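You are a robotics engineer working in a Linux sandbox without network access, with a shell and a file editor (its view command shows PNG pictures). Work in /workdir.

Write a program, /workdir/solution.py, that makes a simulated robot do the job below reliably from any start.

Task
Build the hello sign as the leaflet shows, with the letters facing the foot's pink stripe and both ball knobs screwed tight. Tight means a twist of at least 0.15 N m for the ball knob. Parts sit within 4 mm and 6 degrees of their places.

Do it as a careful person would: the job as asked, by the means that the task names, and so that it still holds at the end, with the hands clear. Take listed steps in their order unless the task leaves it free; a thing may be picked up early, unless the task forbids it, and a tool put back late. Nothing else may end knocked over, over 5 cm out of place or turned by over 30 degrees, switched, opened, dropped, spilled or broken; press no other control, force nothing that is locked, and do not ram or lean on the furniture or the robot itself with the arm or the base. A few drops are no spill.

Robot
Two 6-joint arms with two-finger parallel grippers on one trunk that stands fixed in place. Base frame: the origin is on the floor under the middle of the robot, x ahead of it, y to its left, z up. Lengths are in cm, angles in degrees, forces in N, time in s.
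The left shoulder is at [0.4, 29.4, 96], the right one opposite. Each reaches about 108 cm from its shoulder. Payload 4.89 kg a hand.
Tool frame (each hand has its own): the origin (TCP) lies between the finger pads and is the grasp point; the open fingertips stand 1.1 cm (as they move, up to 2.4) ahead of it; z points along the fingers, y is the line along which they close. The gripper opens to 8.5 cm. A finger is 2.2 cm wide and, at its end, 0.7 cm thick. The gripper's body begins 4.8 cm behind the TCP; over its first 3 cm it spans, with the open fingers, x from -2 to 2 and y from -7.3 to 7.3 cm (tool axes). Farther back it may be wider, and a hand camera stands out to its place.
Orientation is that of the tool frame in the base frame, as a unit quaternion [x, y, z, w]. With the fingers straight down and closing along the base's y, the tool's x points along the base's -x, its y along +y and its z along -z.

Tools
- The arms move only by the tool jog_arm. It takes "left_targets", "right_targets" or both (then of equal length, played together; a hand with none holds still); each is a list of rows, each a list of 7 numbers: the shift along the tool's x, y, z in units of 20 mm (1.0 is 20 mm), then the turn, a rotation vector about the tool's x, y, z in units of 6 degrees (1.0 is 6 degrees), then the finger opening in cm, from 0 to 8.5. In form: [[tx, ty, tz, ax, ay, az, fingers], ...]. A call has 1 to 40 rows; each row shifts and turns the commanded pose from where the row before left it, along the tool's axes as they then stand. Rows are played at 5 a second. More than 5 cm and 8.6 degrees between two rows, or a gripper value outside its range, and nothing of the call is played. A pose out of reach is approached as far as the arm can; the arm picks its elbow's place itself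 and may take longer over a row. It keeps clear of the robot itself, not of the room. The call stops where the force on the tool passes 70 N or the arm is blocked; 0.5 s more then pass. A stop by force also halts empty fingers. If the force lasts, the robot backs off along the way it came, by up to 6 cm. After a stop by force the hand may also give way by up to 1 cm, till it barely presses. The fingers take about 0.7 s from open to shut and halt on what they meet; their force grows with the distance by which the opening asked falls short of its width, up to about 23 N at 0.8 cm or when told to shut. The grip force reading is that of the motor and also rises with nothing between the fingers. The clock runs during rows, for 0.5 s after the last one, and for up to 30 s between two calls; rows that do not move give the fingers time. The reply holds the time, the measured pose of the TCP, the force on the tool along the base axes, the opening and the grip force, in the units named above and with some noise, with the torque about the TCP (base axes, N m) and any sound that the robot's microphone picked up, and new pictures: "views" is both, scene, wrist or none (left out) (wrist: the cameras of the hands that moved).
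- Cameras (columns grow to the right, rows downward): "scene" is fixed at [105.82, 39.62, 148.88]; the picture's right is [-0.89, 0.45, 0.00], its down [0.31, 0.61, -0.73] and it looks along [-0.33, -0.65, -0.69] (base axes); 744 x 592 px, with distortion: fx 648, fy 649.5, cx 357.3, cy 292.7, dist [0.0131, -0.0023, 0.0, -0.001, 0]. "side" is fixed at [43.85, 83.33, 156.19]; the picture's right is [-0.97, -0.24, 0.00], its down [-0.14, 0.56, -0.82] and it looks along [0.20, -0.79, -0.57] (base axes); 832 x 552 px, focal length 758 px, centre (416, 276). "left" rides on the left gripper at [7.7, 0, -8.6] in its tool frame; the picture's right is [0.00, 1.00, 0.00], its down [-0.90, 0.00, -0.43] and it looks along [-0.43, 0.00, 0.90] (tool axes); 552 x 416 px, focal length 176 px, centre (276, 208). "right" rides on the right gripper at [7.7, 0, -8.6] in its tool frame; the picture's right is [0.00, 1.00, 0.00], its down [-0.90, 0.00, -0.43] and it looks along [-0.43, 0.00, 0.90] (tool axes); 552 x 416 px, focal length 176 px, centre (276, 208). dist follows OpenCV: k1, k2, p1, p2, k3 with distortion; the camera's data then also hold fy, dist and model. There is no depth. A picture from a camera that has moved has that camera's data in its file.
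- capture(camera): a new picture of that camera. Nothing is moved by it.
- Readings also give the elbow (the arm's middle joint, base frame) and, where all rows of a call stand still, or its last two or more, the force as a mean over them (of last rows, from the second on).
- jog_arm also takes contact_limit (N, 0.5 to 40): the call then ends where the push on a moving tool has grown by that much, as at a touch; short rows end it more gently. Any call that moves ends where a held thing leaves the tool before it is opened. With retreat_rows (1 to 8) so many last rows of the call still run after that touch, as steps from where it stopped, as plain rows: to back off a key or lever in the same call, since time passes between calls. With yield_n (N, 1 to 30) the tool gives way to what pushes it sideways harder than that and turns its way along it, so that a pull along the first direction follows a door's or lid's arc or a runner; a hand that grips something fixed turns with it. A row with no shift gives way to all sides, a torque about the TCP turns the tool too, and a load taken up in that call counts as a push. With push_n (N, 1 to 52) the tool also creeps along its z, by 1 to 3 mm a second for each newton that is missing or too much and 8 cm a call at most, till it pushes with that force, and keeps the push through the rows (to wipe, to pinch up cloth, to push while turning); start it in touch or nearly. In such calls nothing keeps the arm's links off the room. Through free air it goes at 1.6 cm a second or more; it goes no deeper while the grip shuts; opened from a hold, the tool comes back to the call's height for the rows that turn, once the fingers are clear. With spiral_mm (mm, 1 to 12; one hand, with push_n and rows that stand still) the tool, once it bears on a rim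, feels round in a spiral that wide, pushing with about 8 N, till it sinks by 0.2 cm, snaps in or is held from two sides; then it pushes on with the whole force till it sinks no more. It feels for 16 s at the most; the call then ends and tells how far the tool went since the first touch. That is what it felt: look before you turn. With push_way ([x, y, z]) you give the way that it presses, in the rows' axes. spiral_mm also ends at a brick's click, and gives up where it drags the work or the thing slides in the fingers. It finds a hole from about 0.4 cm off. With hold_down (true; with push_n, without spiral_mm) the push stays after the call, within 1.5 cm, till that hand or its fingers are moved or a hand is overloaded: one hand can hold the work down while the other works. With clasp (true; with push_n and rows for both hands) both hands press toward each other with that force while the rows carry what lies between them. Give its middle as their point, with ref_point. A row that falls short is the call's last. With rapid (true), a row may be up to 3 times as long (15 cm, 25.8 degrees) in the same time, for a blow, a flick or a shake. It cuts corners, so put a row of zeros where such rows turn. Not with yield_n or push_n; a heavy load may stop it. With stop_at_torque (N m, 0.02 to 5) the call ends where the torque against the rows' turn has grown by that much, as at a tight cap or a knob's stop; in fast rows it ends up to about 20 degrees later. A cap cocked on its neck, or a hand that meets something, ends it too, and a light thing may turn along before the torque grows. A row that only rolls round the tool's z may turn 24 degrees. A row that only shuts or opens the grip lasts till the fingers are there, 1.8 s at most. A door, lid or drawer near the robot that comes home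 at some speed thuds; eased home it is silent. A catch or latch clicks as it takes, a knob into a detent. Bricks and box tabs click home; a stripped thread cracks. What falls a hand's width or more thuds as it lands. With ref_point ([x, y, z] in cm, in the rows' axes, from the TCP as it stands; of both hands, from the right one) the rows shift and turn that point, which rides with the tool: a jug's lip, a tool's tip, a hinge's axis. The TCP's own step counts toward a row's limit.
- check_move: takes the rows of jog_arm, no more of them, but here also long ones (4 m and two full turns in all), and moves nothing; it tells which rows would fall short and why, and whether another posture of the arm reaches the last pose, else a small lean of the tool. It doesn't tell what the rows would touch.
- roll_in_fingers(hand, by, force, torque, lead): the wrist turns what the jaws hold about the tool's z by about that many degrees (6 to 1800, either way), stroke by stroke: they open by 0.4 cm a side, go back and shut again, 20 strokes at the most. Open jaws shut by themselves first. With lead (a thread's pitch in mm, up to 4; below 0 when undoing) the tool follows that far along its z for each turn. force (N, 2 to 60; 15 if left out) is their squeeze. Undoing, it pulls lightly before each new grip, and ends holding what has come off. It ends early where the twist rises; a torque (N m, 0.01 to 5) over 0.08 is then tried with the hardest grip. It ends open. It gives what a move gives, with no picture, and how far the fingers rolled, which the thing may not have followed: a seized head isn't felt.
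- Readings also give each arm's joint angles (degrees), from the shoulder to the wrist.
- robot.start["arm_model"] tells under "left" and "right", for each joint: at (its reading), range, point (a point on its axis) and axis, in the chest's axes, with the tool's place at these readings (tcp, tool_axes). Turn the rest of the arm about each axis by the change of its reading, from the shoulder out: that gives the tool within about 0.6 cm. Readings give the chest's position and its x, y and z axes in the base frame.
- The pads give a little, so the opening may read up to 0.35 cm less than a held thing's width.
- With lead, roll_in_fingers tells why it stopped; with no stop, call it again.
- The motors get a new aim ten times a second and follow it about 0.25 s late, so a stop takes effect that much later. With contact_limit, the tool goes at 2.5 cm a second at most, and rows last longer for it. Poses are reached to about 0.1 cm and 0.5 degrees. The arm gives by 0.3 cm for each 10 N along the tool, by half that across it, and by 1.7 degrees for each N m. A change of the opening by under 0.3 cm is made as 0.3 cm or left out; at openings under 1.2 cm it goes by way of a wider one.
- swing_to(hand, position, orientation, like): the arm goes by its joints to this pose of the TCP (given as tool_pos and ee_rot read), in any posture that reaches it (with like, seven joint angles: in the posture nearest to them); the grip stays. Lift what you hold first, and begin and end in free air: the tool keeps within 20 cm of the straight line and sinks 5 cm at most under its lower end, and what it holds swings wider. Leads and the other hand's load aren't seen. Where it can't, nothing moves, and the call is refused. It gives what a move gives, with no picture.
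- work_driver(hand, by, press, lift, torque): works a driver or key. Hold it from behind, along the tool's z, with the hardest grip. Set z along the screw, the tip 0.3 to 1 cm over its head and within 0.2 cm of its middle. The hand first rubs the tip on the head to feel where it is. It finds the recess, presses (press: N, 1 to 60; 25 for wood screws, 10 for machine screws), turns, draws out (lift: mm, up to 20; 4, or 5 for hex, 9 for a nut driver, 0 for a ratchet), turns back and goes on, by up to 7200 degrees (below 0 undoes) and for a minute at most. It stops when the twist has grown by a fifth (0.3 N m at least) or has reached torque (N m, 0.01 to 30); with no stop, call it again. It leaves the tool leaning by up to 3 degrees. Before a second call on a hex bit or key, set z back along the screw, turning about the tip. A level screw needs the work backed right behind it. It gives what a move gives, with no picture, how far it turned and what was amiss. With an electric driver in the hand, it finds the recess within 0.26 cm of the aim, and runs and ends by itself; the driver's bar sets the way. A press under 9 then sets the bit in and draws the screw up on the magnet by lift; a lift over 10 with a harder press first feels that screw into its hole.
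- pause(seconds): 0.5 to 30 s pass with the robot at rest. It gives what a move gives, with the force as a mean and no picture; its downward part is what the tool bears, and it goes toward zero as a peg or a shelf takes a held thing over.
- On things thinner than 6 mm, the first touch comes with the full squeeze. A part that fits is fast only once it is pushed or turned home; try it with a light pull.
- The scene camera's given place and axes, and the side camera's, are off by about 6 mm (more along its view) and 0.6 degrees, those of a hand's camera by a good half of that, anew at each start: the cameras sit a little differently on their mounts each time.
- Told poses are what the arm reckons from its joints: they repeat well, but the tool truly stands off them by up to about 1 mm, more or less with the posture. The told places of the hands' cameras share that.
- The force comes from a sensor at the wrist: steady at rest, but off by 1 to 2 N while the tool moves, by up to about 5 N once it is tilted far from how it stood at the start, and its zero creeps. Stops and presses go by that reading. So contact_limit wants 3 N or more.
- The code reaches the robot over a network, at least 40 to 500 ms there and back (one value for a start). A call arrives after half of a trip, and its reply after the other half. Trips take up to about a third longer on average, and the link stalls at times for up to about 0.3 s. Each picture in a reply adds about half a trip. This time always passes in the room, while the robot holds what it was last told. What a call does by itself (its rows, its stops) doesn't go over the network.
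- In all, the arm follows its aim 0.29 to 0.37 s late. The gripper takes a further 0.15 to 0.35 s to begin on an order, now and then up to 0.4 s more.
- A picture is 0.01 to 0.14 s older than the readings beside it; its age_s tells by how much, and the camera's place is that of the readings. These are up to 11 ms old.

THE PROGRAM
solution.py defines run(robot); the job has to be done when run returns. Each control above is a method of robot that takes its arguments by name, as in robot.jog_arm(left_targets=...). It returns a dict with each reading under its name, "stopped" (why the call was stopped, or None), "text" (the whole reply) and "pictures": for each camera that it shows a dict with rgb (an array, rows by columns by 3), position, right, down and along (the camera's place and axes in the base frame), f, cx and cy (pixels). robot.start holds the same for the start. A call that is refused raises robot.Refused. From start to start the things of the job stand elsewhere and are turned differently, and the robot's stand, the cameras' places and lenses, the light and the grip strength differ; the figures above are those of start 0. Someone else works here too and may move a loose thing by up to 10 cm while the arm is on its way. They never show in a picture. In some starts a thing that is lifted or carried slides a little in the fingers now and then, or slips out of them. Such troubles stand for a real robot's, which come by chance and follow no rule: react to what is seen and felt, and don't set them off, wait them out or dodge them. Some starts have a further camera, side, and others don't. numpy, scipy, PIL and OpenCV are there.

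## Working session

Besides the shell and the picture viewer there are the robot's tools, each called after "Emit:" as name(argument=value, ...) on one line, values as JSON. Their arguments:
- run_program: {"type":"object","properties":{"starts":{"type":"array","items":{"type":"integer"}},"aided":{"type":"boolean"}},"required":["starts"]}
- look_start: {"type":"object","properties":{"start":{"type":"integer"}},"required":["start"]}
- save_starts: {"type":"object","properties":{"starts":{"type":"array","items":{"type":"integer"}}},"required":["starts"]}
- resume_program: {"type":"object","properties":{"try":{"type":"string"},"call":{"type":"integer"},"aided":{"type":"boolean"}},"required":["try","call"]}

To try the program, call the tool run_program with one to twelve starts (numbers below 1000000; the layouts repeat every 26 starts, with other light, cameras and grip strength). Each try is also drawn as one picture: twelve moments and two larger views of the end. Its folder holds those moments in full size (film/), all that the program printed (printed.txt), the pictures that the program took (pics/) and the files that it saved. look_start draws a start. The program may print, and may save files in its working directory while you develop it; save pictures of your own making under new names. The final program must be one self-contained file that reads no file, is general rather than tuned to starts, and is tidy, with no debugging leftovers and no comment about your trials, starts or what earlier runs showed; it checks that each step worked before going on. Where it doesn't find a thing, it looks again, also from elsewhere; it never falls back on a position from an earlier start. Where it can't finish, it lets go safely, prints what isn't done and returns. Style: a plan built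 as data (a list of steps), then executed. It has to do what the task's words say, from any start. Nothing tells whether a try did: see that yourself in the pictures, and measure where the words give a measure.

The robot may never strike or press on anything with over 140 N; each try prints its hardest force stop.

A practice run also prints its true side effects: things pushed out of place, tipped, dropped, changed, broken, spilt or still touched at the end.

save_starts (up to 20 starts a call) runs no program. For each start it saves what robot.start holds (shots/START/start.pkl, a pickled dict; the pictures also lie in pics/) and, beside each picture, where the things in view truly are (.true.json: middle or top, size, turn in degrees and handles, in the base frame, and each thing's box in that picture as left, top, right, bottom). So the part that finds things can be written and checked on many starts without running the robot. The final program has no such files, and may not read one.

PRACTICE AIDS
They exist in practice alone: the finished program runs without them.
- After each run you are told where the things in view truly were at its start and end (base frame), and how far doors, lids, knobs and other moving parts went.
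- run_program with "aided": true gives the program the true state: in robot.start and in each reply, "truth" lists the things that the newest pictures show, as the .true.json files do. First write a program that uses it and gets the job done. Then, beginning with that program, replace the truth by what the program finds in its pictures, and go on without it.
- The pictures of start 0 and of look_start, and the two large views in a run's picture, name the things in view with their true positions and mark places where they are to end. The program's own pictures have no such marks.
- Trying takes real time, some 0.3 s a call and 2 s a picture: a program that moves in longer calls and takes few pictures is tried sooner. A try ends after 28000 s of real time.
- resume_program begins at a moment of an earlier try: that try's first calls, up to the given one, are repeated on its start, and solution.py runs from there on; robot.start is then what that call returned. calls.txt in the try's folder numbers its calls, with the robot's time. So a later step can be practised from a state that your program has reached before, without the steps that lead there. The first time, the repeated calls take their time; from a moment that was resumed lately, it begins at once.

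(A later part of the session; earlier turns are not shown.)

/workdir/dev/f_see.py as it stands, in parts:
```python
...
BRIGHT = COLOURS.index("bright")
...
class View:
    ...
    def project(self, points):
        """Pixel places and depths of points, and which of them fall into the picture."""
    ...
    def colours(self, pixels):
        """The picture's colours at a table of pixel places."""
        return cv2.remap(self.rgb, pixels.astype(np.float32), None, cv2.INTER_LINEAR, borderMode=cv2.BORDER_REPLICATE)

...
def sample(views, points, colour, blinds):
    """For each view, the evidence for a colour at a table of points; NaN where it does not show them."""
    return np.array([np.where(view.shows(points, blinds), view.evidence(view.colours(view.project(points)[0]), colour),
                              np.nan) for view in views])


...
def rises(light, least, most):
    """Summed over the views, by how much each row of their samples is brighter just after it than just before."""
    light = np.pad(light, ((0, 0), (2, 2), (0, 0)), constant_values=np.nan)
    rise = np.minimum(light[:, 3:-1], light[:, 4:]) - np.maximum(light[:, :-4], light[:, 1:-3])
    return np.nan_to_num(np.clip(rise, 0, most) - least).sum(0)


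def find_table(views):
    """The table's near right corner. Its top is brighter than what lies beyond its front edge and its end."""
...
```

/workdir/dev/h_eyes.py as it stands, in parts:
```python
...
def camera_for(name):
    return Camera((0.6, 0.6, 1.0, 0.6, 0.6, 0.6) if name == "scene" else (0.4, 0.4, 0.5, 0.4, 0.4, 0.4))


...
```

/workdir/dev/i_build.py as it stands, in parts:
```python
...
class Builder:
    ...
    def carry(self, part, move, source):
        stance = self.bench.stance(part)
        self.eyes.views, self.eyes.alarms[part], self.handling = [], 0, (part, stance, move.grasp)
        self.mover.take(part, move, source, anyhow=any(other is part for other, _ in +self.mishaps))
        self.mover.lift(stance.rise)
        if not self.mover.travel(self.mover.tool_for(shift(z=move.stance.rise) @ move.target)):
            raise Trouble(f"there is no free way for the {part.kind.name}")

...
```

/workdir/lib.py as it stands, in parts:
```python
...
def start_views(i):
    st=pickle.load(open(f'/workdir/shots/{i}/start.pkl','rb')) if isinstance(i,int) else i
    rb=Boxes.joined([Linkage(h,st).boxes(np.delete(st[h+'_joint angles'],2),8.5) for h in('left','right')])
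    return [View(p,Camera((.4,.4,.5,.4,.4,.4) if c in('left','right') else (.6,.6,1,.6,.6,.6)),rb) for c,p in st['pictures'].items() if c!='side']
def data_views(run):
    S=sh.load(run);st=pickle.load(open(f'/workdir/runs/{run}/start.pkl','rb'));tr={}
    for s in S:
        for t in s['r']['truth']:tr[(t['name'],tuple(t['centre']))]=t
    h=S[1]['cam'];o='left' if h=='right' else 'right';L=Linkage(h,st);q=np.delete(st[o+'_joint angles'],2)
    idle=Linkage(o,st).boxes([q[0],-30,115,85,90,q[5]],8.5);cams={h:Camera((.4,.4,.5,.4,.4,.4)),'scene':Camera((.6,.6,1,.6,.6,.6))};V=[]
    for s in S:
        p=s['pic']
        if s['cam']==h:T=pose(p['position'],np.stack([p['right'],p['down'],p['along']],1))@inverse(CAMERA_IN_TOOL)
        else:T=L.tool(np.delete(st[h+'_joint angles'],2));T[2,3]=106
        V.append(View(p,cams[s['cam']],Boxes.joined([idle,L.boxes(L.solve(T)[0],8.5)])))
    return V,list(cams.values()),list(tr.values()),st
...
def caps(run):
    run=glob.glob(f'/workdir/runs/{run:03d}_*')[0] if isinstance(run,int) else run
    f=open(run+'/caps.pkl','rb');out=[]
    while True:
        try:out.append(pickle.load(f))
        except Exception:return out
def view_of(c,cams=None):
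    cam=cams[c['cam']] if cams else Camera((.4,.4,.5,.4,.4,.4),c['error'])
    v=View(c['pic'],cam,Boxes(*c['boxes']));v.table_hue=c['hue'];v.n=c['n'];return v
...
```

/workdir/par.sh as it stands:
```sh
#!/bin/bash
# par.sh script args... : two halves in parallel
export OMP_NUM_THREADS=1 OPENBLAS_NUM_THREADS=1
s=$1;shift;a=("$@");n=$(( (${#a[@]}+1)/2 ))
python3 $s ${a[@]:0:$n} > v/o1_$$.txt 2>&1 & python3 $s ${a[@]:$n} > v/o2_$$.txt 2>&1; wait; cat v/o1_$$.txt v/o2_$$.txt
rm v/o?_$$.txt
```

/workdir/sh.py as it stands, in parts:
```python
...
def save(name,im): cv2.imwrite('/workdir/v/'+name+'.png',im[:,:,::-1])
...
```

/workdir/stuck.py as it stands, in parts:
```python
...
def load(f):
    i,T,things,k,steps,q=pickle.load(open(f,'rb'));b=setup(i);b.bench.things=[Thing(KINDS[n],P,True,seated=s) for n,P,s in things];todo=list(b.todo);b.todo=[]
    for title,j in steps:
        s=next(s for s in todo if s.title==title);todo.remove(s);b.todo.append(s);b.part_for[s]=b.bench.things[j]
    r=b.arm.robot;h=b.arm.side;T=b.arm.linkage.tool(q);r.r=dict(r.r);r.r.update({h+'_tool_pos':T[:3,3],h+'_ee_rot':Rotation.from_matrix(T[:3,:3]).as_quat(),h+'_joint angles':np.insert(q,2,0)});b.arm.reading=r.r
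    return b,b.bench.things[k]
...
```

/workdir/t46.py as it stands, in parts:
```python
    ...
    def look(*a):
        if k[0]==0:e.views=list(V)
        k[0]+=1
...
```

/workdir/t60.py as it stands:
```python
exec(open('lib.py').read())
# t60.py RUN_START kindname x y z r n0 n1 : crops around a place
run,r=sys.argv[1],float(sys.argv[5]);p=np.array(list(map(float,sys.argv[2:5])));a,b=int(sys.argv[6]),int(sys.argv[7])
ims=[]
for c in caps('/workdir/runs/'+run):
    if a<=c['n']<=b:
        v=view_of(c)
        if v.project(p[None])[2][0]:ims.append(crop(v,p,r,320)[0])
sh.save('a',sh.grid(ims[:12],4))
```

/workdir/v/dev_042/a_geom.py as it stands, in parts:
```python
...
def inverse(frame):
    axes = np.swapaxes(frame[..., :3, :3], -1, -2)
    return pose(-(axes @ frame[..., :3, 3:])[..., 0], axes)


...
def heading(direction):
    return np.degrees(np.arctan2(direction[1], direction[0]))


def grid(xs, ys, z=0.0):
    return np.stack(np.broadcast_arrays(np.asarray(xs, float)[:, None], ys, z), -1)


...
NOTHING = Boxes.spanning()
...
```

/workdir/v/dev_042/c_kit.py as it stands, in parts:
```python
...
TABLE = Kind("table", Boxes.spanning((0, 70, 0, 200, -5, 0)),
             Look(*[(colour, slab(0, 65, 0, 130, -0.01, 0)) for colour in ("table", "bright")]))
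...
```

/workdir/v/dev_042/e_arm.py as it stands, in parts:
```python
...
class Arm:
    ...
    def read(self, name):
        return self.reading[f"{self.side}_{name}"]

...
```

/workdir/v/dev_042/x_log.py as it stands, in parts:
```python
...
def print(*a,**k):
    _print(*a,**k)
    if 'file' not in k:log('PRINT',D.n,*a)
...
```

```bash
cd /workdir && python3 lg.py 43
```

```text
== ns/043_start11
DOUBT 72 ['knob', 'knob']
PRINT 624 FINAL post 0.08/2/0, post 0.06/2/0, O 0.10/0/0, L 0.10/0/0, L 0.10/0/0, E 0.10/0/0, H 0.10/0/0, rail 0.00/1/0, knob 0.08/0/0, knob 0.07/0/0, heart 0.11/0/0, yellow 0.18/0/0, red 0.12/0/1, purple 0.11/0/1
48:post^ 86:post 110:post~ 124:post 145:O 166:L 189:L 214:E 238:H 261:rail 283:knob~ 304:knob 333:knob~ 355:knob~ 381:knob 408:red~ 427:heart 453:yellow 581:red 605:purple
END 624 1571.1 cpu 137
== ns/043_start12
REFIT 306 sight post False like 30 0.30 moved 0.00 0.0 -> [0.11 0.13 -0.31] yaw 0 tilt 0/0
REFIT 537 sight_held yellow tulip True like 67 0.91 moved 0.32 1.4 -> [0.04 0.48 0.15] yaw 161 tilt 2/1
PRINT 576 plug in the yellow tulip: the yellow tulip does not find its way in.
PRINT 656 plug in the yellow tulip: the yellow tulip does not find its way in.
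REFIT 728 sight foot False like 279 0.19 moved 0.00 0.0 -> [0.07 0.09 -0. ] yaw -0 tilt 0/0
PRINT 728 plug in the purple tulip: the foot is not where it was.
PRINT 787 FINAL post 0.11/1/0, post 0.06/1/0, O 0.04/0/0, L 0.08/0/0, L 0.08/0/0, E 0.08/0/0, H 0.08/1/0, rail 0.14/0/0, knob 0.04/0/0, knob 0.04/0/0, heart 0.15/1/0, yellow 0.26/0/0, red 0.22/0/1, purple 0.24/0/2
61:post^ 85:post 104:post^ 123:post 172:O 194:L~ 209:L 233:L 258:E 280:H 299:rail 318:knob~ 338:knob~ 357:knob 384:knob~ 404:knob~ 428:knob 456:red~ 474:purple~ 492:heart 516:yellow 596:yellow 674:yellow 697:red 720:purple 748:purple~ 765:purple
END 787 1736.8 cpu 164
== ns/043_start13
DOUBT 139 ['knob']
PRINT 421 plug in the heart: stopped in row 2 (right hand): the held thing left the tool.
PRINT 543 FINAL post 0.08/2/0, post 0.07/1/0, O 0.07/0/0, L 0.03/0/0, L 0.03/0/0, E 0.07/1/0, H 0.07/1/0, rail 0.10/0/0, knob 0.09/0/0, knob 0.07/0/0, heart 0.11/2/0, yellow 0.05/0/2, red 0.10/0/1, purple 0.13/0/1
53:post~ 66:post 86:post~ 104:post 124:O~ 149:O 173:L 198:L 222:E 246:H~ 260:H 285:rail~ 300:rail 321:knob~ 343:knob 369:knob~ 391:knob 418:red~ 433:red~ 453:heart 480:yellow 500:red 523:purple
END 543 1598.5 cpu 106
== ns/043_start17
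DOUBT 129 ['knob']
DOUBT 174 ['knob']
REFIT 336 sight_held E True like 59 0.87 moved 0.09 0.2 -> [-0.02 0.09 0.53] yaw 1 tilt 0/1
PRINT 601 FINAL post 0.05/1/0, post 0.05/1/0, O 0.04/0/0, L 0.06/0/0, L 0.06/0/0, E 0.06/0/0, H 0.06/0/0, rail 0.10/0/0, knob 0.06/0/0, knob 0.06/0/0, heart 0.05/0/0, yellow 0.22/0/0, red 0.15/0/1, purple 0.06/0/0
69:O~ 84:post^ 110:post 137:post~ 151:post 189:O 213:L~ 240:L~ 269:L~ 286:L 308:L 329:E 350:H 373:rail 394:knob~ 414:knob 441:knob~ 460:knob 486:red~ 506:heart 532:yellow 557:red 581:purple
END 601 1648.2 cpu 170
== uns/043_start2
FIND 35 rail 12 lead 6 like 102 0.65 [67.6 -53.55 78.26] [-6.4 9.75 3.66] yaw 100 tilt 109/0
FIND 35 knob 12 lead 3 like 66 0.59 [72.1 20.33 75.9 ] [-7.5 75.73 0.32] yaw -4 tilt 0/75
FIND 46 post 16 lead 8 like 1003 0.86 [91.49 -38.25 75.2 ] [0.16 2.25 -0. ] yaw -180 tilt 90/90
FIND 54 post 18 lead 1 like 1190 0.84 [91.48 -38.27 75.2 ] [0.16 2.23 -0. ] yaw -180 tilt 90/90
FIND 57 rail 19 lead 0 like 176 0.41 [67.49 -53.7 78.26] [-6.51 9.6 3.66] yaw 100 tilt 109/0
FIND 62 rail 20 lead -0 like 261 0.33 [67.5 -53.4 78.26] [-6.5 9.9 3.66] yaw 100 tilt 109/0
FIND 68 rail 21 lead -0 like 229 0.29 [54.18 21.85 74.6 ] [-19.82 85.15 -0. ] yaw -69 tilt 0/0
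FIND 72 rail 22 lead 0 NONE
FIND 75 rail 24 lead 0 NONE
FIND 78 rail 26 lead 0 NONE
FIND 81 rail 28 lead -0 like 645 0.25 [54.18 21.85 74.6 ] [-19.82 85.15 -0. ] yaw -69 tilt 0/0
FIND 87 knob 30 lead 15 like 146 0.57 [72.39 20.75 75.9 ] [-7.21 76.15 0.32] yaw -16 tilt 0/75
REFIT 94 check_bench post True like 91 0.88 moved 0.06 0.0 -> [0.12 2.29 -0. ] yaw -180 tilt 90/90
REFIT 103 sight_held post True like 129 0.85 moved 0.12 0.2 -> [0. 0.01 2.16] yaw -180 tilt 0/180
PRINT 106 plug in the right post: the post does not go home.
DOUBT 186 ['knob']
REFIT 358 check_bench rail False like 158 0.12 moved 0.00 0.0 -> [-19.82 85.15 -0. ] yaw -69 tilt 0/0
FIND 361 rail 3 lead 15 like 35 0.75 [77.21 -58.47 80.27] [3.21 4.83 5.67] yaw -43 tilt 111/0
FIND 366 rail 4 lead 7 like 21 0.91 [66.07 -35.56 81.58] [-7.93 27.74 6.98] yaw 72 tilt 52/0
FIND 370 rail 5 lead 0 like 70 0.36 [54.23 -7.35 74.6 ] [-19.77 55.95 -0. ] yaw -69 tilt 0/0
FIND 373 rail 6 lead -0 like 110 0.27 [54.19 -20.93 74.6 ] [-19.81 42.37 -0. ] yaw -68 tilt 0/0
REFIT 378 check_bench rail False like 149 0.19 moved 0.00 0.0 -> [-19.81 42.37 -0. ] yaw -68 tilt 0/0
FIND 381 rail 3 lead 0 like 78 0.43 [66.3 -52.98 78.3 ] [-7.7 10.32 3.7 ] yaw -70 tilt 5/0
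FIND 384 rail 4 lead 0 like 85 0.37 [54.18 21.84 74.6 ] [-19.82 85.14 -0. ] yaw -69 tilt 0/0
FIND 388 rail 5 lead -0 like 209 0.26 [54.19 21.91 74.6 ] [-19.81 85.21 -0. ] yaw -69 tilt 0/0
FIND 391 rail 6 lead 0 NONE
FIND 395 rail 8 lead 0 NONE
FIND 400 rail 10 lead -0 like 511 0.25 [54.18 21.84 74.6 ] [-19.82 85.14 -0. ] yaw -69 tilt 0/0
REFIT 406 check_bench rail False like 167 0.17 moved 0.00 0.0 -> [-19.82 85.14 -0. ] yaw -69 tilt 0/0
FIND 409 rail 3 lead 0 like 34 0.75 [77.39 -57.73 81.07] [3.39 5.57 6.47] yaw 135 tilt 36/0
FIND 415 rail 4 lead 15 like 85 0.52 [67.66 -46.42 79.23] [-6.34 16.88 4.63] yaw -68 tilt 103/0
FIND 418 rail 5 lead 9 like 193 0.52 [71.25 -61.54 75.3 ] [-2.75 1.76 0.7 ] yaw -0 tilt 90/0
FIND 421 rail 6 lead 0 like 70 0.37 [54.23 -7.24 74.6 ] [-19.77 56.06 -0. ] yaw -69 tilt 0/0
REFIT 426 check_bench rail False like 150 0.29 moved 0.00 0.0 -> [-19.77 56.06 -0. ] yaw -69 tilt 0/0
FIND 429 rail 3 lead 15 like 30 0.81 [76.79 -58.89 79.71] [2.79 4.41 5.11] yaw 137 tilt 70/0
FIND 433 rail 4 lead 2 like 57 0.59 [75.01 -58.17 79.75] [1.01 5.13 5.15] yaw 126 tilt 41/0
FIND 436 rail 5 lead 0 like 170 0.35 [67.52 -49.42 78.5 ] [-6.48 13.88 3.9 ] yaw -69 tilt 90/0
FIND 440 rail 6 lead 0 NONE
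FIND 444 rail 8 lead 0 like 244 0.42 [67.46 -50.76 77.85] [-6.54 12.54 3.25] yaw -67 tilt 104/0
FIND 457 rail 2 lead 7 like 54 0.50 [54.93 -20.19 75.3 ] [-19.07 43.11 0.7 ] yaw -69 tilt 90/0
FIND 463 rail 3 lead 0 like 75 0.44 [54.88 21.91 75.3 ] [-19.12 85.21 0.7 ] yaw -69 tilt 90/0
FIND 466 rail 4 lead 0 like 72 0.38 [54.22 -2.93 74.6 ] [-19.78 60.37 -0. ] yaw -69 tilt 0/0
FIND 469 rail 5 lead 0 NONE
FIND 472 rail 7 lead 0 like 111 0.36 [66.22 -36.03 80.73] [-7.78 27.27 6.13] yaw 103 tilt 57/0
REFIT 477 check_bench rail False like 94 0.13 moved 0.00 0.0 -> [-7.78 27.27 6.13] yaw 103 tilt 57/0
FIND 481 rail 3 lead 27 like 106 0.60 [72.02 -61.87 75.3 ] [-1.98 1.43 0.7 ] yaw 2 tilt 90/0
FIND 484 rail 4 lead 0 like 70 0.37 [54.23 -6.95 74.6 ] [-19.77 56.35 -0. ] yaw -69 tilt 0/0
FIND 489 rail 5 lead 0 NONE
FIND 493 rail 7 lead 0 NONE
FIND 496 rail 9 lead -0 like 291 0.34 [54.18 21.85 74.6 ] [-19.82 85.15 -0. ] yaw -69 tilt 0/0
FIND 499 rail 10 lead -0 like 429 0.29 [54.18 21.85 74.6 ] [-19.82 85.15 -0. ] yaw -69 tilt 0/0
REFIT 504 check_bench rail False like 165 0.19 moved 0.00 0.0 -> [-19.82 85.15 -0. ] yaw -69 tilt 0/0
FIND 507 rail 3 lead 10 like 46 0.55 [70.91 -61.23 75.3 ] [-3.09 2.07 0.7 ] yaw -1 tilt 90/0
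FIND 512 rail 4 lead 0 like 64 0.40 [54.23 -20.92 74.6 ] [-19.77 42.38 -0. ] yaw -69 tilt 0/0
FIND 516 rail 5 lead 0 NONE
FIND 519 rail 7 lead -0 like 171 0.33 [67.42 -43.06 78.5 ] [-6.58 20.24 3.9 ] yaw -70 tilt 103/0
FIND 522 rail 8 lead -0 like 230 0.26 [67.5 -43.17 78.5 ] [-6.5 20.13 3.9 ] yaw -74 tilt 103/0
FIND 534 rail 2 lead 9 like 45 0.54 [70.89 -61.21 75.3 ] [-3.11 2.09 0.7 ] yaw -1 tilt 90/0
FIND 538 rail 3 lead 3 like 66 0.46 [72.39 -35.36 82.92] [-1.61 27.94 8.32] yaw 45 tilt 134/0
FIND 542 rail 4 lead -0 like 128 0.30 [54.26 -5.51 74.6 ] [-19.74 57.79 -0. ] yaw -69 tilt 0/0
FIND 545 rail 5 lead 0 like 108 0.36 [54.19 21.85 74.6 ] [-19.81 85.15 -0. ] yaw -69 tilt 0/0
REFIT 550 check_bench rail False like 165 0.18 moved 0.00 0.0 -> [-19.81 85.15 -0. ] yaw -69 tilt 0/0
FIND 553 rail 3 lead 4 like 31 0.81 [77. -57.72 80.92] [3. 5.58 6.32] yaw 135 tilt 69/0
FIND 557 rail 4 lead 8 like 23 0.85 [65.79 -36.14 80.64] [-8.21 27.16 6.04] yaw -114 tilt 62/0
FIND 561 rail 5 lead 8 like 59 0.48 [67.28 -52.55 78.1 ] [-6.72 10.75 3.5 ] yaw -68 tilt 106/0
FIND 564 rail 6 lead 0 NONE
FIND 569 rail 8 lead -0 like 150 0.32 [67.18 -52.41 78.1 ] [-6.82 10.89 3.5 ] yaw -72 tilt 106/0
PRINT 577 put on the top rail: the rail cannot be taken.
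FIND 582 rail 2 lead 14 like 84 0.51 [70.88 -61.4 75.3 ] [-3.12 1.9 0.7 ] yaw -0 tilt 90/0
FIND 585 rail 3 lead 0 like 188 0.42 [71.19 -61.52 75.3 ] [-2.81 1.78 0.7 ] yaw -1 tilt 90/0
FIND 588 rail 4 lead 0 like 71 0.37 [54.22 -5.49 74.6 ] [-19.78 57.81 -0. ] yaw -69 tilt 0/0
FIND 594 rail 5 lead 0 like 64 0.39 [54.23 -20.92 74.6 ] [-19.77 42.38 -0. ] yaw -69 tilt 0/0
REFIT 599 check_bench rail False like 147 0.21 moved 0.00 0.0 -> [-19.77 42.38 -0. ] yaw -69 tilt 0/0
FIND 602 rail 3 lead 0 like 93 0.39 [66.52 -42.31 78.94] [-7.48 20.99 4.34] yaw -71 tilt 6/0
FIND 605 rail 4 lead 0 like 62 0.44 [66.12 -53.46 77.8 ] [-7.88 9.84 3.2 ] yaw -70 tilt 0/0
FIND 608 rail 5 lead 0 like 85 0.35 [54.18 21.33 74.6 ] [-19.82 84.63 -0. ] yaw -69 tilt 0/0
FIND 612 rail 6 lead 0 NONE
FIND 616 rail 8 lead 2 like 203 0.49 [71.06 -61.46 75.3 ] [-2.94 1.84 0.7 ] yaw -1 tilt 90/0
FIND 632 rail 2 lead 16 like 132 0.47 [71.98 -61.03 76.62] [-2.02 2.27 2.02] yaw -1 tilt 90/0
FIND 648 rail 2 lead 23 like 113 0.55 [75.07 -61.89 79.3 ] [1.07 1.41 4.7 ] yaw -0 tilt 90/0
FIND 650 rail 3 lead 0 like 156 0.39 [71.22 -61.52 75.3 ] [-2.78 1.78 0.7 ] yaw -0 tilt 90/0
FIND 653 rail 4 lead 0 like 64 0.38 [54.23 -20.92 74.6 ] [-19.77 42.38 -0. ] yaw -69 tilt 0/0
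FIND 656 rail 5 lead -0 like 91 0.34 [54.18 21.33 74.6 ] [-19.82 84.63 -0. ] yaw -69 tilt 0/0
REFIT 662 check_bench rail False like 165 0.17 moved 0.00 0.0 -> [-19.82 84.63 -0. ] yaw -69 tilt 0/0
FIND 665 rail 3 lead 3 like 34 0.86 [76.83 -58.06 80.55] [2.83 5.24 5.95] yaw -39 tilt 148/0
FIND 670 rail 4 lead 5 like 29 0.68 [65.77 -36.21 80.54] [-8.23 27.09 5.94] yaw -114 tilt 62/0
FIND 674 rail 5 lead 0 like 71 0.35 [54.23 -5.99 74.6 ] [-19.77 57.31 -0. ] yaw -69 tilt 0/0
FIND 677 rail 6 lead 0 like 104 0.37 [54.25 -20.89 74.6 ] [-19.75 42.41 -0. ] yaw -69 tilt 0/0
REFIT 682 check_bench rail False like 148 0.27 moved 0.00 0.0 -> [-19.75 42.41 -0. ] yaw -69 tilt 0/0
FIND 685 rail 3 lead 5 like 49 0.49 [66.12 -53.42 77.8 ] [-7.88 9.88 3.2 ] yaw -70 tilt 0/0
FIND 688 rail 4 lead 6 like 70 0.64 [75.18 -58.84 79.19] [1.18 4.46 4.59] yaw 163 tilt 162/0
FIND 693 rail 5 lead 0 like 103 0.36 [67.51 -47.4 78.08] [-6.49 15.9 3.48] yaw -70 tilt 104/0
FIND 697 rail 6 lead 0 like 90 0.35 [54.18 21.85 74.6 ] [-19.82 85.15 -0. ] yaw -69 tilt 0/0
REFIT 703 check_bench rail False like 164 0.15 moved 0.00 0.0 -> [-19.82 85.15 -0. ] yaw -69 tilt 0/0
FIND 706 rail 3 lead 15 like 39 0.73 [67.5 -52.01 78.54] [-6.5 11.29 3.94] yaw -69 tilt 111/0
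FIND 710 rail 4 lead 35 like 49 0.70 [70.43 -58.73 78.27] [-3.57 4.57 3.67] yaw 95 tilt 45/0
FIND 714 rail 5 lead 0 like 71 0.37 [54.23 -5.51 74.6 ] [-19.77 57.79 -0. ] yaw -69 tilt 0/0
FIND 718 rail 6 lead 0 like 107 0.37 [54.14 -20.95 74.6 ] [-19.86 42.35 -0. ] yaw -67 tilt 0/0
REFIT 723 check_bench rail False like 150 0.18 moved 0.00 0.0 -> [-19.86 42.35 -0. ] yaw -67 tilt 0/0
FIND 726 rail 3 lead 0 like 51 0.44 [66.17 -48.23 77.8 ] [-7.83 15.07 3.2 ] yaw -69 tilt 0/0
FIND 730 rail 4 lead -0 like 92 0.34 [54.18 21.85 74.6 ] [-19.82 85.15 -0. ] yaw -69 tilt 0/0
FIND 735 rail 5 lead 0 like 144 0.34 [67.86 -51.3 78.5 ] [-6.14 12. 3.9 ] yaw -69 tilt 90/0
FIND 738 rail 6 lead -0 like 192 0.27 [67.9 -51.09 78.5 ] [-6.1 12.21 3.9 ] yaw -68 tilt 90/0
FIND 751 rail 2 lead 14 like 52 0.56 [65.12 -47.4 79.3 ] [-8.88 15.9 4.7 ] yaw -70 tilt 90/0
FIND 755 rail 3 lead 20 like 98 0.54 [72.3 -61.95 75.3 ] [-1.7 1.35 0.7 ] yaw -0 tilt 90/0
FIND 759 rail 4 lead 0 like 71 0.36 [54.22 -5.49 74.6 ] [-19.78 57.81 -0. ] yaw -69 tilt 0/0
FIND 765 rail 5 lead 0 like 76 0.37 [54.09 -20.94 74.6 ] [-19.91 42.36 -0. ] yaw -66 tilt 0/0
REFIT 770 check_bench rail False like 150 0.22 moved 0.00 0.0 -> [-19.91 42.36 -0. ] yaw -66 tilt 0/0
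FIND 773 rail 3 lead 14 like 39 0.70 [67.55 -52.27 78.53] [-6.45 11.03 3.93] yaw -69 tilt 109/0
FIND 777 rail 4 lead -0 like 81 0.34 [54.23 -6.89 74.6 ] [-19.77 56.41 -0. ] yaw -69 tilt 0/0
FIND 782 rail 5 lead 0 like 85 0.37 [54.18 21.85 74.6 ] [-19.82 85.15 -0. ] yaw -69 tilt 0/0
FIND 785 rail 6 lead 0 NONE
FIND 790 rail 8 lead -0 like 271 0.27 [54.18 21.32 74.6 ] [-19.82 84.62 -0. ] yaw -69 tilt 0/0
REFIT 796 check_bench rail False like 165 0.15 moved 0.00 0.0 -> [-19.82 84.62 -0. ] yaw -69 tilt 0/0
PRINT 796 put on the top rail: the rail cannot be taken.
FIND 799 rail 3 lead 10 like 38 0.70 [67.39 -52.73 78.29] [-6.61 10.57 3.69] yaw -69 tilt 106/0
FIND 803 rail 4 lead 0 like 64 0.39 [54.24 -20.92 74.6 ] [-19.76 42.38 -0. ] yaw -69 tilt 0/0
FIND 806 rail 5 lead 0 NONE
FIND 810 rail 7 lead 0 NONE
FIND 815 rail 9 lead 0 NONE
FIND 820 rail 11 lead -0 like 404 0.27 [54.23 -20.91 74.6 ] [-19.77 42.39 -0. ] yaw -69 tilt 0/0
FIND 825 rail 12 lead -0 like 547 0.27 [54.26 -20.9 74.6 ] [-19.74 42.4 -0. ] yaw -69 tilt 0/0
REFIT 830 check_bench rail False like 149 0.26 moved 0.00 0.0 -> [-19.74 42.4 -0. ] yaw -69 tilt 0/0
FIND 833 rail 3 lead 17 like 61 0.62 [60.37 -50.08 76.22] [-13.63 13.22 1.62] yaw 108 tilt 67/0
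FIND 836 rail 4 lead 60 like 154 0.73 [60.83 -50.1 76.22] [-13.17 13.2 1.62] yaw 109 tilt 67/0
PRINT 836 put on the top rail: the hand cannot get at the rail.
PRINT 836 put on the top rail: the hand cannot get at the rail.
PRINT 836 put on the top rail: the hand cannot get at the rail.
PRINT 836 put on the top rail: the hand cannot get at the rail.
PRINT 837 Not done: put on the top rail; screw on the right knob; screw on the left knob; plug in the heart; plug in the yellow tulip; plug in the red tulip; plug in the purple tulip; draw t
PRINT 838 FINAL post 0.10/0/0, post 0.09/0/0, O 0.04/0/0, L 0.13/0/0, L 0.04/0/0, E 0.14/1/0, H 0.04/1/0, rail 40.73/77/0, knob 33.95/0/75, knob 38.68/0/75, heart 38.53/34/0, yellow 12.75/0/0, red 11.03/0/0, purple 26.76/0/0
94:post^ 132:post~ 146:post^ 165:post 200:post^ 227:post 246:O 270:L 293:L 315:E 337:H
END 838 2245.3 cpu 660
== uns/043_start6
FIND 35 foot 9 lead 0 NONE
DOUBT 106 ['knob']
PRINT 646 plug in the red tulip: the red tulip cannot be taken.
FIND 650 red tulip 2 lead 28 like 51 0.88 [93.44 -11.41 88.8 ] [1.64 2.79 7.5 ] yaw 98 tilt 0/86
FIND 686 red tulip 2 lead 27 like 51 0.86 [93.8 -11.32 88.8 ] [1.6 2.78 7.5 ] yaw 46 tilt 0/86
PRINT 825 plug in the red tulip: the red tulip cannot be taken.
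PRINT 933 FINAL post 0.11/1/0, post 0.05/2/0, O 0.08/0/0, L 0.08/1/0, L 0.08/1/0, E 0.08/1/0, H 0.08/1/0, rail 0.00/1/0, knob 0.05/0/0, knob 0.09/0/0, heart 0.05/3/0, yellow 0.23/0/0, red 0.14/0/1, purple 0.14/0/0
52:L~ 66:post^ 87:post 114:post^ 134:post 156:O~ 171:O 196:L 219:L 247:E~ 262:E 283:H 306:rail 328:knob~ 350:knob 377:knob~ 398:knob 424:red~ 447:heart 472:yellow 891:red 915:purple
END 933 2258.3 cpu 207
```

```bash
cd /workdir && python3 t60.py 043_start2 74 -63.3 74.6 12 0 35 && grep -n "TABLE\|FIND 35" runs/043_start2/log.txt | cut -c1-200
```

```text
37:FIND 35 foot 9 lead 102 like 1246 0.77 [ 78.92 -30.11  76.  ] err [ 0.12 -0.01 -0.  ] yaw 0 tilt 0/0
38:FIND 35 foot 12 lead 83 like 1906 0.83 [ 78.79 -30.08  76.  ] err [-0.01  0.02 -0.  ] yaw 0 tilt 0/0
39:FIND 35 red tulip 12 lead 102 like 258 0.74 [ 64.23 -53.13  88.8 ] err [ 0.13 -0.03 -0.  ] yaw 109 tilt 0/1
40:FIND 35 purple tulip 12 lead 85 like 233 0.71 [ 63.98 -47.77  86.3 ] err [ 0.08 -0.07 -0.05] yaw 100 tilt 0/1
41:FIND 35 yellow tulip 12 lead 76 like 220 0.71 [ 64.05 -42.09  83.8 ] err [ 0.05 -0.09 -0.  ] yaw 106 tilt 0/0
42:FIND 35 tulip block 12 lead 328 like 716 0.87 [ 64.05 -50.46  75.6 ] 
43:FIND 35 tile holder 12 lead 432 like 2088 0.65 [ 72.15 -13.41  74.5 ] err [-0.05 -0.01  0.05] yaw 90 tilt 0/0
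44:FIND 35 heart 12 lead 43 like 76 0.90 [ 64.13 -58.65  78.9 ] err [0.13 0.05 0.05] yaw 177 tilt 0/0
45:FIND 35 letter H 12 lead 45 like 412 0.94 [ 65.23 -23.45  75.9 ] err [ 0.03  0.05 -0.  ] yaw 0 tilt 0/0
46:FIND 35 letter E 12 lead 27 like 451 0.84 [58.83 -3.09 75.9 ] err [-0.07  0.01 -0.  ] yaw -1 tilt 0/0
47:FIND 35 letter L 12 lead 17 like 416 0.84 [78.99  0.31 75.9 ] err [-0.01  0.01 -0.  ] yaw -0 tilt 0/0
48:FIND 35 letter O 12 lead 74 like 529 0.84 [74.03 -8.34 76.83] err [0.03 0.06 0.03] yaw 1 tilt 15/17
49:FIND 35 letter L 12 lead 39 like 451 0.92 [84.9  -2.47 75.9 ] err [-0.1   0.03 -0.  ] yaw 1 tilt 0/0
50:FIND 35 post 12 lead 9 like 597 0.94 [ 91.38 -38.24  75.2 ] err [-0.09  0.06 -0.  ] yaw 0 tilt 90/90
51:FIND 35 post 12 lead 19 like 940 0.89 [ 92.48 -11.87  75.2 ] err [-0.12  0.03 -0.  ] yaw -0 tilt 90/90
52:FIND 35 rail 12 lead 6 like 102 0.65 [ 67.6  -53.55  78.26] err [-6.4   9.75  3.66] yaw 100 tilt 109/0
53:FIND 35 knob 12 lead 12 like 105 0.93 [ 79.45 -55.36  75.35] err [ 0.01  0.25 -0.02] yaw -3 tilt 75/75
54:FIND 35 knob 12 lead 3 like 66 0.59 [72.1  20.33 75.9 ] err [-7.5  75.73  0.32] yaw -4 tilt 0/75
55:TABLE [ 55.6  -62.42  74.  ] 0.08653580505800602 [array([ 0.11, -0.07, -0.08, -0.36,  0.03, -0.21]), array([-0.2 , -0.42, -0.98,  0.14,  0.46,  0.68])]
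```

View /workdir/v/a.png

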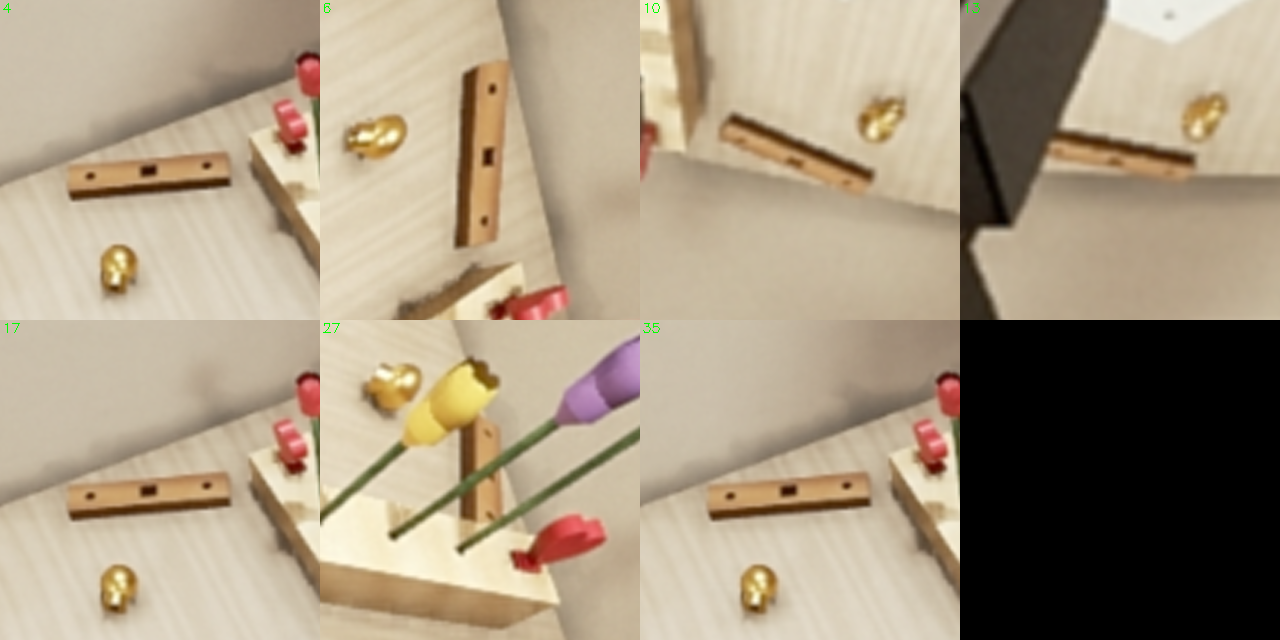

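```bash
cd /workdir && cat > t67.py <<'E'
exec(open('lib.py').read())
# table-end profiles on logged runs
import matplotlib
E
cat > t67.py <<'E'
exec(open('lib.py').read())
# table-end profiles on logged runs
for run in sys.argv[1:]:
    C=caps('/workdir/runs/'+run);cams={c['cam']:camera_for(c['cam']) for c in C[:12]};V=[view_of(c,cams) for c in C[:12]]
    T0=C[0]['table'];ends=np.arange(-14,10,.5)
    points=carry(T0,grid(np.arange(1.0,45),ends).swapaxes(0,1))
    r=[rises(sample(V,points,colour,NOTHING),0.03,0.5).sum(1) for colour in (BRIGHT,TABLE.look.colour)]
    s=r[0]+r[1];k=np.argsort(-s)
    print(run,'first',T0[:2,3],'last',C[-1]['table'][:2,3],'best',ends[k[:4]],s[k[:4]])
    if len(sys.argv)==2:
        for e,a,b in zip(ends,*r):print(e,round(a,1),round(b,1),end=' | ')
        ims=[]
        for v in V:
            P=carry(T0,grid(np.arange(-5,50,.15),np.arange(-20,20,.15)));px,_,ins=v.project(P);im=v.colours(px)*ins[...,None];im=np.uint8(255*(im/255)**.8)
            for y in (-10,0,10):im[::8,int((y+20)/.15)]=(255,0,0)
            ims.append(im)
        sh.save('a',sh.grid(ims,6))
E
python3 t67.py 043_start2; echo; python3 t67.py $(cd runs; ls -d 03[6-9]_* 04*_* | grep -v "039\|040")
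```

```text
043_start2 first [ 56. -53.] last [ 55.6  -62.42] best [-8.5 -8.  -7.5 -9.5] [33.53 30.93 28.46 26.31]
-14.0 0.0 0.0 | -13.5 0.0 0.0 | -13.0 22.3 -6.3 | -12.5 25.6 -4.8 | -12.0 20.7 -2.2 | -11.5 14.9 -1.2 | -11.0 9.3 -1.6 | -10.5 11.4 -0.2 | -10.0 19.5 4.5 | -9.5 21.0 5.3 | -9.0 22.1 3.3 | -8.5 27.0 6.5 | -8.0 26.3 4.7 | -7.5 24.1 4.4 | -7.0 25.6 0.1 | -6.5 24.7 -0.8 | -6.0 18.9 -3.3 | -5.5 14.9 -7.1 | -5.0 11.8 -4.3 | -4.5 10.5 -2.8 | -4.0 9.6 -3.5 | -3.5 12.0 -3.4 | -3.0 12.4 -0.6 | -2.5 12.9 -1.0 | -2.0 13.5 -0.5 | -1.5 11.3 -0.4 | -1.0 12.6 -1.7 | -0.5 17.3 -2.8 | 0.0 20.0 -1.4 | 0.5 17.5 -3.6 | 1.0 12.2 -7.5 | 1.5 8.2 -7.8 | 2.0 3.3 -7.0 | 2.5 3.8 -6.5 | 3.0 4.4 -6.8 | 3.5 7.7 -6.9 | 4.0 8.3 -4.7 | 4.5 10.0 -6.1 | 5.0 6.0 -8.1 | 5.5 8.4 -5.1 | 6.0 11.3 -3.1 | 6.5 11.0 -6.9 | 7.0 10.4 -7.7 | 7.5 11.6 -8.0 | 8.0 12.2 -8.6 | 8.5 11.5 -9.2 | 9.0 0.0 0.0 | 9.5 0.0 0.0 | 
036_start18 first [  4.24 -73.54] last [  5.01 -73.42] best [1.5 1.  2.  0.5] [120.76  95.08  90.07  47.39]
036_start4 first [ 66. -59.] last [ 65.48 -58.44] best [-0.5 -1.   0.5  0. ] [127.4  117.07 110.51 108.88]
036_start5 first [74.25  3.54] last [77.25  1.34] best [-0.5 -3.   0.  -3.5] [137.32 134.29 120.27  97.69]
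037_start25 first [ 55. -57.] last [ 55.42 -58.36] best [-1.5 -1.  -0.5  0. ] [83.18 80.53 67.13 66.64]
038_start10 first [ 66. -63.] last [ 65.44 -63.38] best [ 0.   0.5 -0.5  1. ] [104.49  99.59  91.5   91.25]
038_start21 first [82.02  4.24] last [80.18  5.18] best [2.  1.5 2.5 0. ] [142.13 114.57  98.07  97.47]
038_start24 first [ 66. -57.] last [ 65.57 -58.35] best [-0.5 -2.5 -1.  -2. ] [54.65 48.26 46.9  44.88]
038_start7 first [ 65. -68.] last [ 65.38 -68.19] best [-0.5  0.   0.5  1. ] [140.42 122.88 100.96  63.32]
041_start14 first [ 66. -59.] last [ 65.62 -58.2 ] best [ 0.  -0.5  0.5  1. ] [112.64 109.06  89.68  84.03]
041_start22 first [76.41  1.5 ] last [76.75  1.45] best [ 0.5  1.   0.  -0.5] [126.78 116.98 112.77  78.93]
041_start8 first [ 65. -60.] last [ 65.63 -58.38] best [1.5 1.  0.  2. ] [127.87 106.97  96.12  87.58]
042_start1 first [ 60. -63.] last [ 60.66 -63.36] best [-0.5  0.  -1.   0.5] [206.62 161.92 101.42  76.23]
042_start14 first [ 66. -59.] last [ 65.56 -58.22] best [ 0.  -0.5  1.   0.5] [102.58  99.93  94.23  84.33]
042_start16 first [ 55. -58.] last [ 55.55 -58.35] best [ 0.  -0.5 -1.   0.5] [139.77 135.2  123.73 103.24]
042_start17 first [ 56. -57.] last [ 55.54 -58.38] best [-1.5 -2.  -1.  -0.5] [182.32 149.61 141.87  90.16]
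042_start9 first [ 56. -64.] last [ 55.62 -63.19] best [1.5 1.  0.5 2. ] [158.83 146.01 123.11 114.02]
043_start11 first [ 56. -69.] last [ 55.52 -68.41] best [ 1.   0.5 -1.   1.5] [134.7  130.07  73.92  64.97]
043_start12 first [ 55. -57.] last [ 55.59 -58.24] best [ 0.5  0.  -1.5  1. ] [120.98 116.54 104.09 103.46]
043_start13 first [ 57. -61.] last [ 55.44 -63.37] best [ 0.5 -3.  -2.5  0. ] [88.98 86.68 84.44 81.29]
043_start17 first [ 56. -57.] last [ 55.53 -58.36] best [-1.5 -2.  -1.  -0.5] [194.1  155.79 143.03  91.84]
043_start2 first [ 56. -53.] last [ 55.6  -62.42] best [-8.5 -8.  -7.5 -9.5] [33.53 30.93 28.46 26.31]
043_start6 first [ 55. -63.] last [ 55.48 -63.36] best [-1.  -0.5 -1.5  0. ] [155.4  116.87 111.52 101.27]
```

View /workdir/v/a.png

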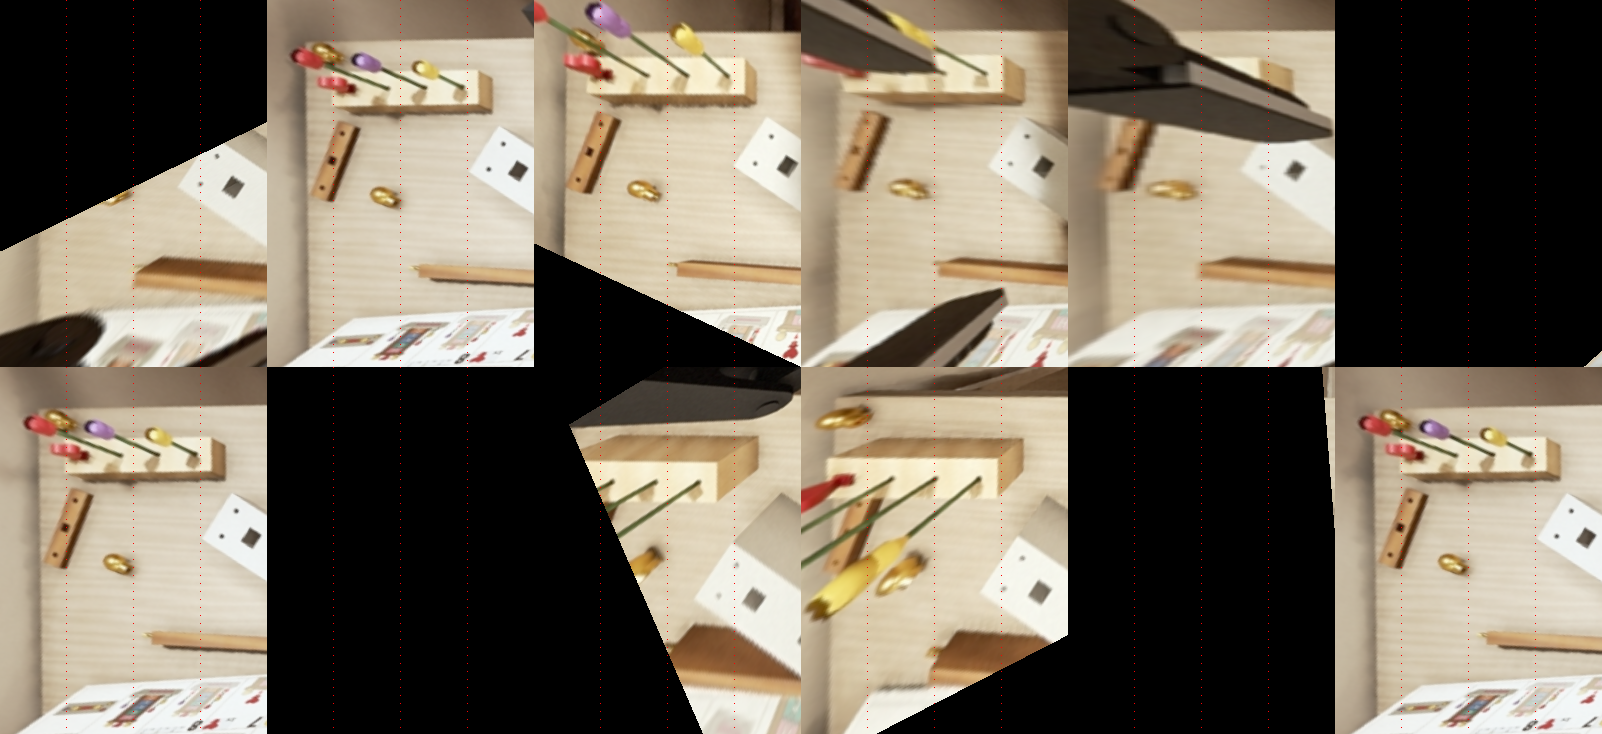

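```bash
cd /workdir && cat > t68.py <<'E'
exec(open('lib.py').read())
W=pickle.load(open('v/worlds.pkl','rb'))
for i in map(int,sys.argv[1:]):
    T=find_table(start_views(i)).pose;d=inverse(W[i%26][0])@T
    print(f'{i}:{d[0,3]:.1f},{d[1,3]:.1f},{heading(d[:3,0]):.0f}',flush=True)
E
time ./par.sh t68.py $(ls shots | sort -n) | sort -n | tr '\n' ' '; sed -i 's/np.arange(-14,10,.5)/np.arange(-45,25,.5)/; s/k=np.argsort(-s)/k=np.argsort(-s);k=np.r_[k[0],[j for j in k if abs(j-k[0])>8][:1]]/' t67.py; echo; python3 t67.py $(cd runs; ls -d 03[6-9]_* 04*_* | grep -v "039\|040")
```

```text
0:-0.5,2.4,0 1:-0.5,0.4,0 2:0.5,15.4,0 3:-0.5,0.4,0 4:0.5,-0.6,0 5:-0.5,3.4,-0 6:-0.5,0.4,0 7:-0.5,0.4,0 8:-0.5,-1.6,0 9:0.5,-0.6,0 10:0.5,0.4,0 11:0.5,-0.6,0 12:-0.5,1.4,0 13:1.5,2.4,0 14:0.5,-0.6,0 15:-0.5,2.4,0 16:-0.5,0.4,0 17:0.5,1.4,0 18:-0.5,-0.6,0 19:0.5,0.4,0 20:-0.5,1.4,0 21:0.5,-1.6,-0 22:-0.4,0.4,-1 23:0.5,-0.6,0 24:0.5,1.4,0 25:-0.5,1.4,0 26:0.5,-2.6,0 27:0.5,1.4,0 34:0.5,-0.6,0 40:0.5,0.4,0 52:-0.5,1.4,0 104:0.5,-0.6,0 105:0.5,0.4,0 106:-0.5,1.4,0 107:0.5,-0.6,0 108:0.5,0.4,0 109:-0.5,-0.6,-0 110:0.5,0.4,0 111:-0.5,0.4,0 112:-0.5,0.4,0 113:0.5,0.4,0 114:0.5,1.4,0 115:0.5,0.4,0 116:-0.5,1.4,0 117:0.5,1.4,0 118:-0.5,1.4,0 119:-0.6,1.4,-1 120:-0.5,0.4,0 121:0.5,4.4,0 122:-0.5,0.4,0 123:0.5,0.4,0 124:-0.5,-2.6,0 125:-0.5,-1.6,-0 126:-0.5,-0.6,-0 127:0.5,-1.6,0 128:-0.5,0.4,0 129:-0.5,0.4,0 135:0.5,0.4,-0 148:-0.5,17.4,0 151:0.5,-1.6,-0 152:0.5,2.4,-0 154:-0.5,1.4,0 161:-0.5,-2.6,-0 174:-0.5,-0.6,0 177:0.5,0.4,-0 178:0.5,0.4,-0 180:-0.5,0.4,0 187:-0.5,-0.6,-0 200:-0.5,0.4,0 203:0.5,-0.6,-0 206:-0.5,0.4,0 
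036_start18 first [  4.24 -73.54] last [  5.01 -73.42] best [ 1.5 18.5] [120.76  50.77]
036_start4 first [ 66. -59.] last [ 65.48 -58.44] best [-0.5 10. ] [127.4   28.71]
036_start5 first [74.25  3.54] last [77.25  1.34] best [-0.5 18.5] [137.32  37.4 ]
037_start25 first [ 55. -57.] last [ 55.42 -58.36] best [-1.5 22.5] [83.18 47.79]
038_start10 first [ 66. -63.] last [ 65.44 -63.38] best [ 0. 15.] [104.49  23.83]
038_start21 first [82.02  4.24] last [80.18  5.18] best [ 2.  23.5] [142.13  26.75]
038_start24 first [ 66. -57.] last [ 65.57 -58.35] best [-0.5 23.5] [54.65 24.51]
038_start7 first [ 65. -68.] last [ 65.38 -68.19] best [-0.5 11.5] [140.42  39.64]
041_start14 first [ 66. -59.] last [ 65.62 -58.2 ] best [ 0. 18.] [112.64  24.1 ]
041_start22 first [76.41  1.5 ] last [76.75  1.45] best [ 0.5 20.5] [126.78  47.08]
041_start8 first [ 65. -60.] last [ 65.63 -58.38] best [1.5 7.5] [127.87  66.6 ]
042_start1 first [ 60. -63.] last [ 60.66 -63.36] best [-0.5 13.5] [206.62  45.45]
042_start14 first [ 66. -59.] last [ 65.56 -58.22] best [ 0. 18.] [102.58  21.71]
042_start16 first [ 55. -58.] last [ 55.55 -58.35] best [ 0.  23.5] [139.77  26.15]
042_start17 first [ 56. -57.] last [ 55.54 -58.38] best [-1.5 23.5] [182.32  21.13]
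042_start9 first [ 56. -64.] last [ 55.62 -63.19] best [ 1.5 10. ] [158.83  46.85]
043_start11 first [ 56. -69.] last [ 55.52 -68.41] best [ 1. 19.] [134.7   48.22]
043_start12 first [ 55. -57.] last [ 55.59 -58.24] best [ 0.5 22.5] [120.98  72.54]
043_start13 first [ 57. -61.] last [ 55.44 -63.37] best [ 0.5 19. ] [88.98 36.4 ]
043_start17 first [ 56. -57.] last [ 55.53 -58.36] best [-1.5 17.5] [194.1   22.25]
043_start2 first [ 56. -53.] last [ 55.6  -62.42] best [-14.   13.5] [59.97 47.42]
043_start6 first [ 55. -63.] last [ 55.48 -63.36] best [-1. 14.] [155.4   22.24]
real	0m9.490s
user	0m17.502s
sys	0m0.596s
```

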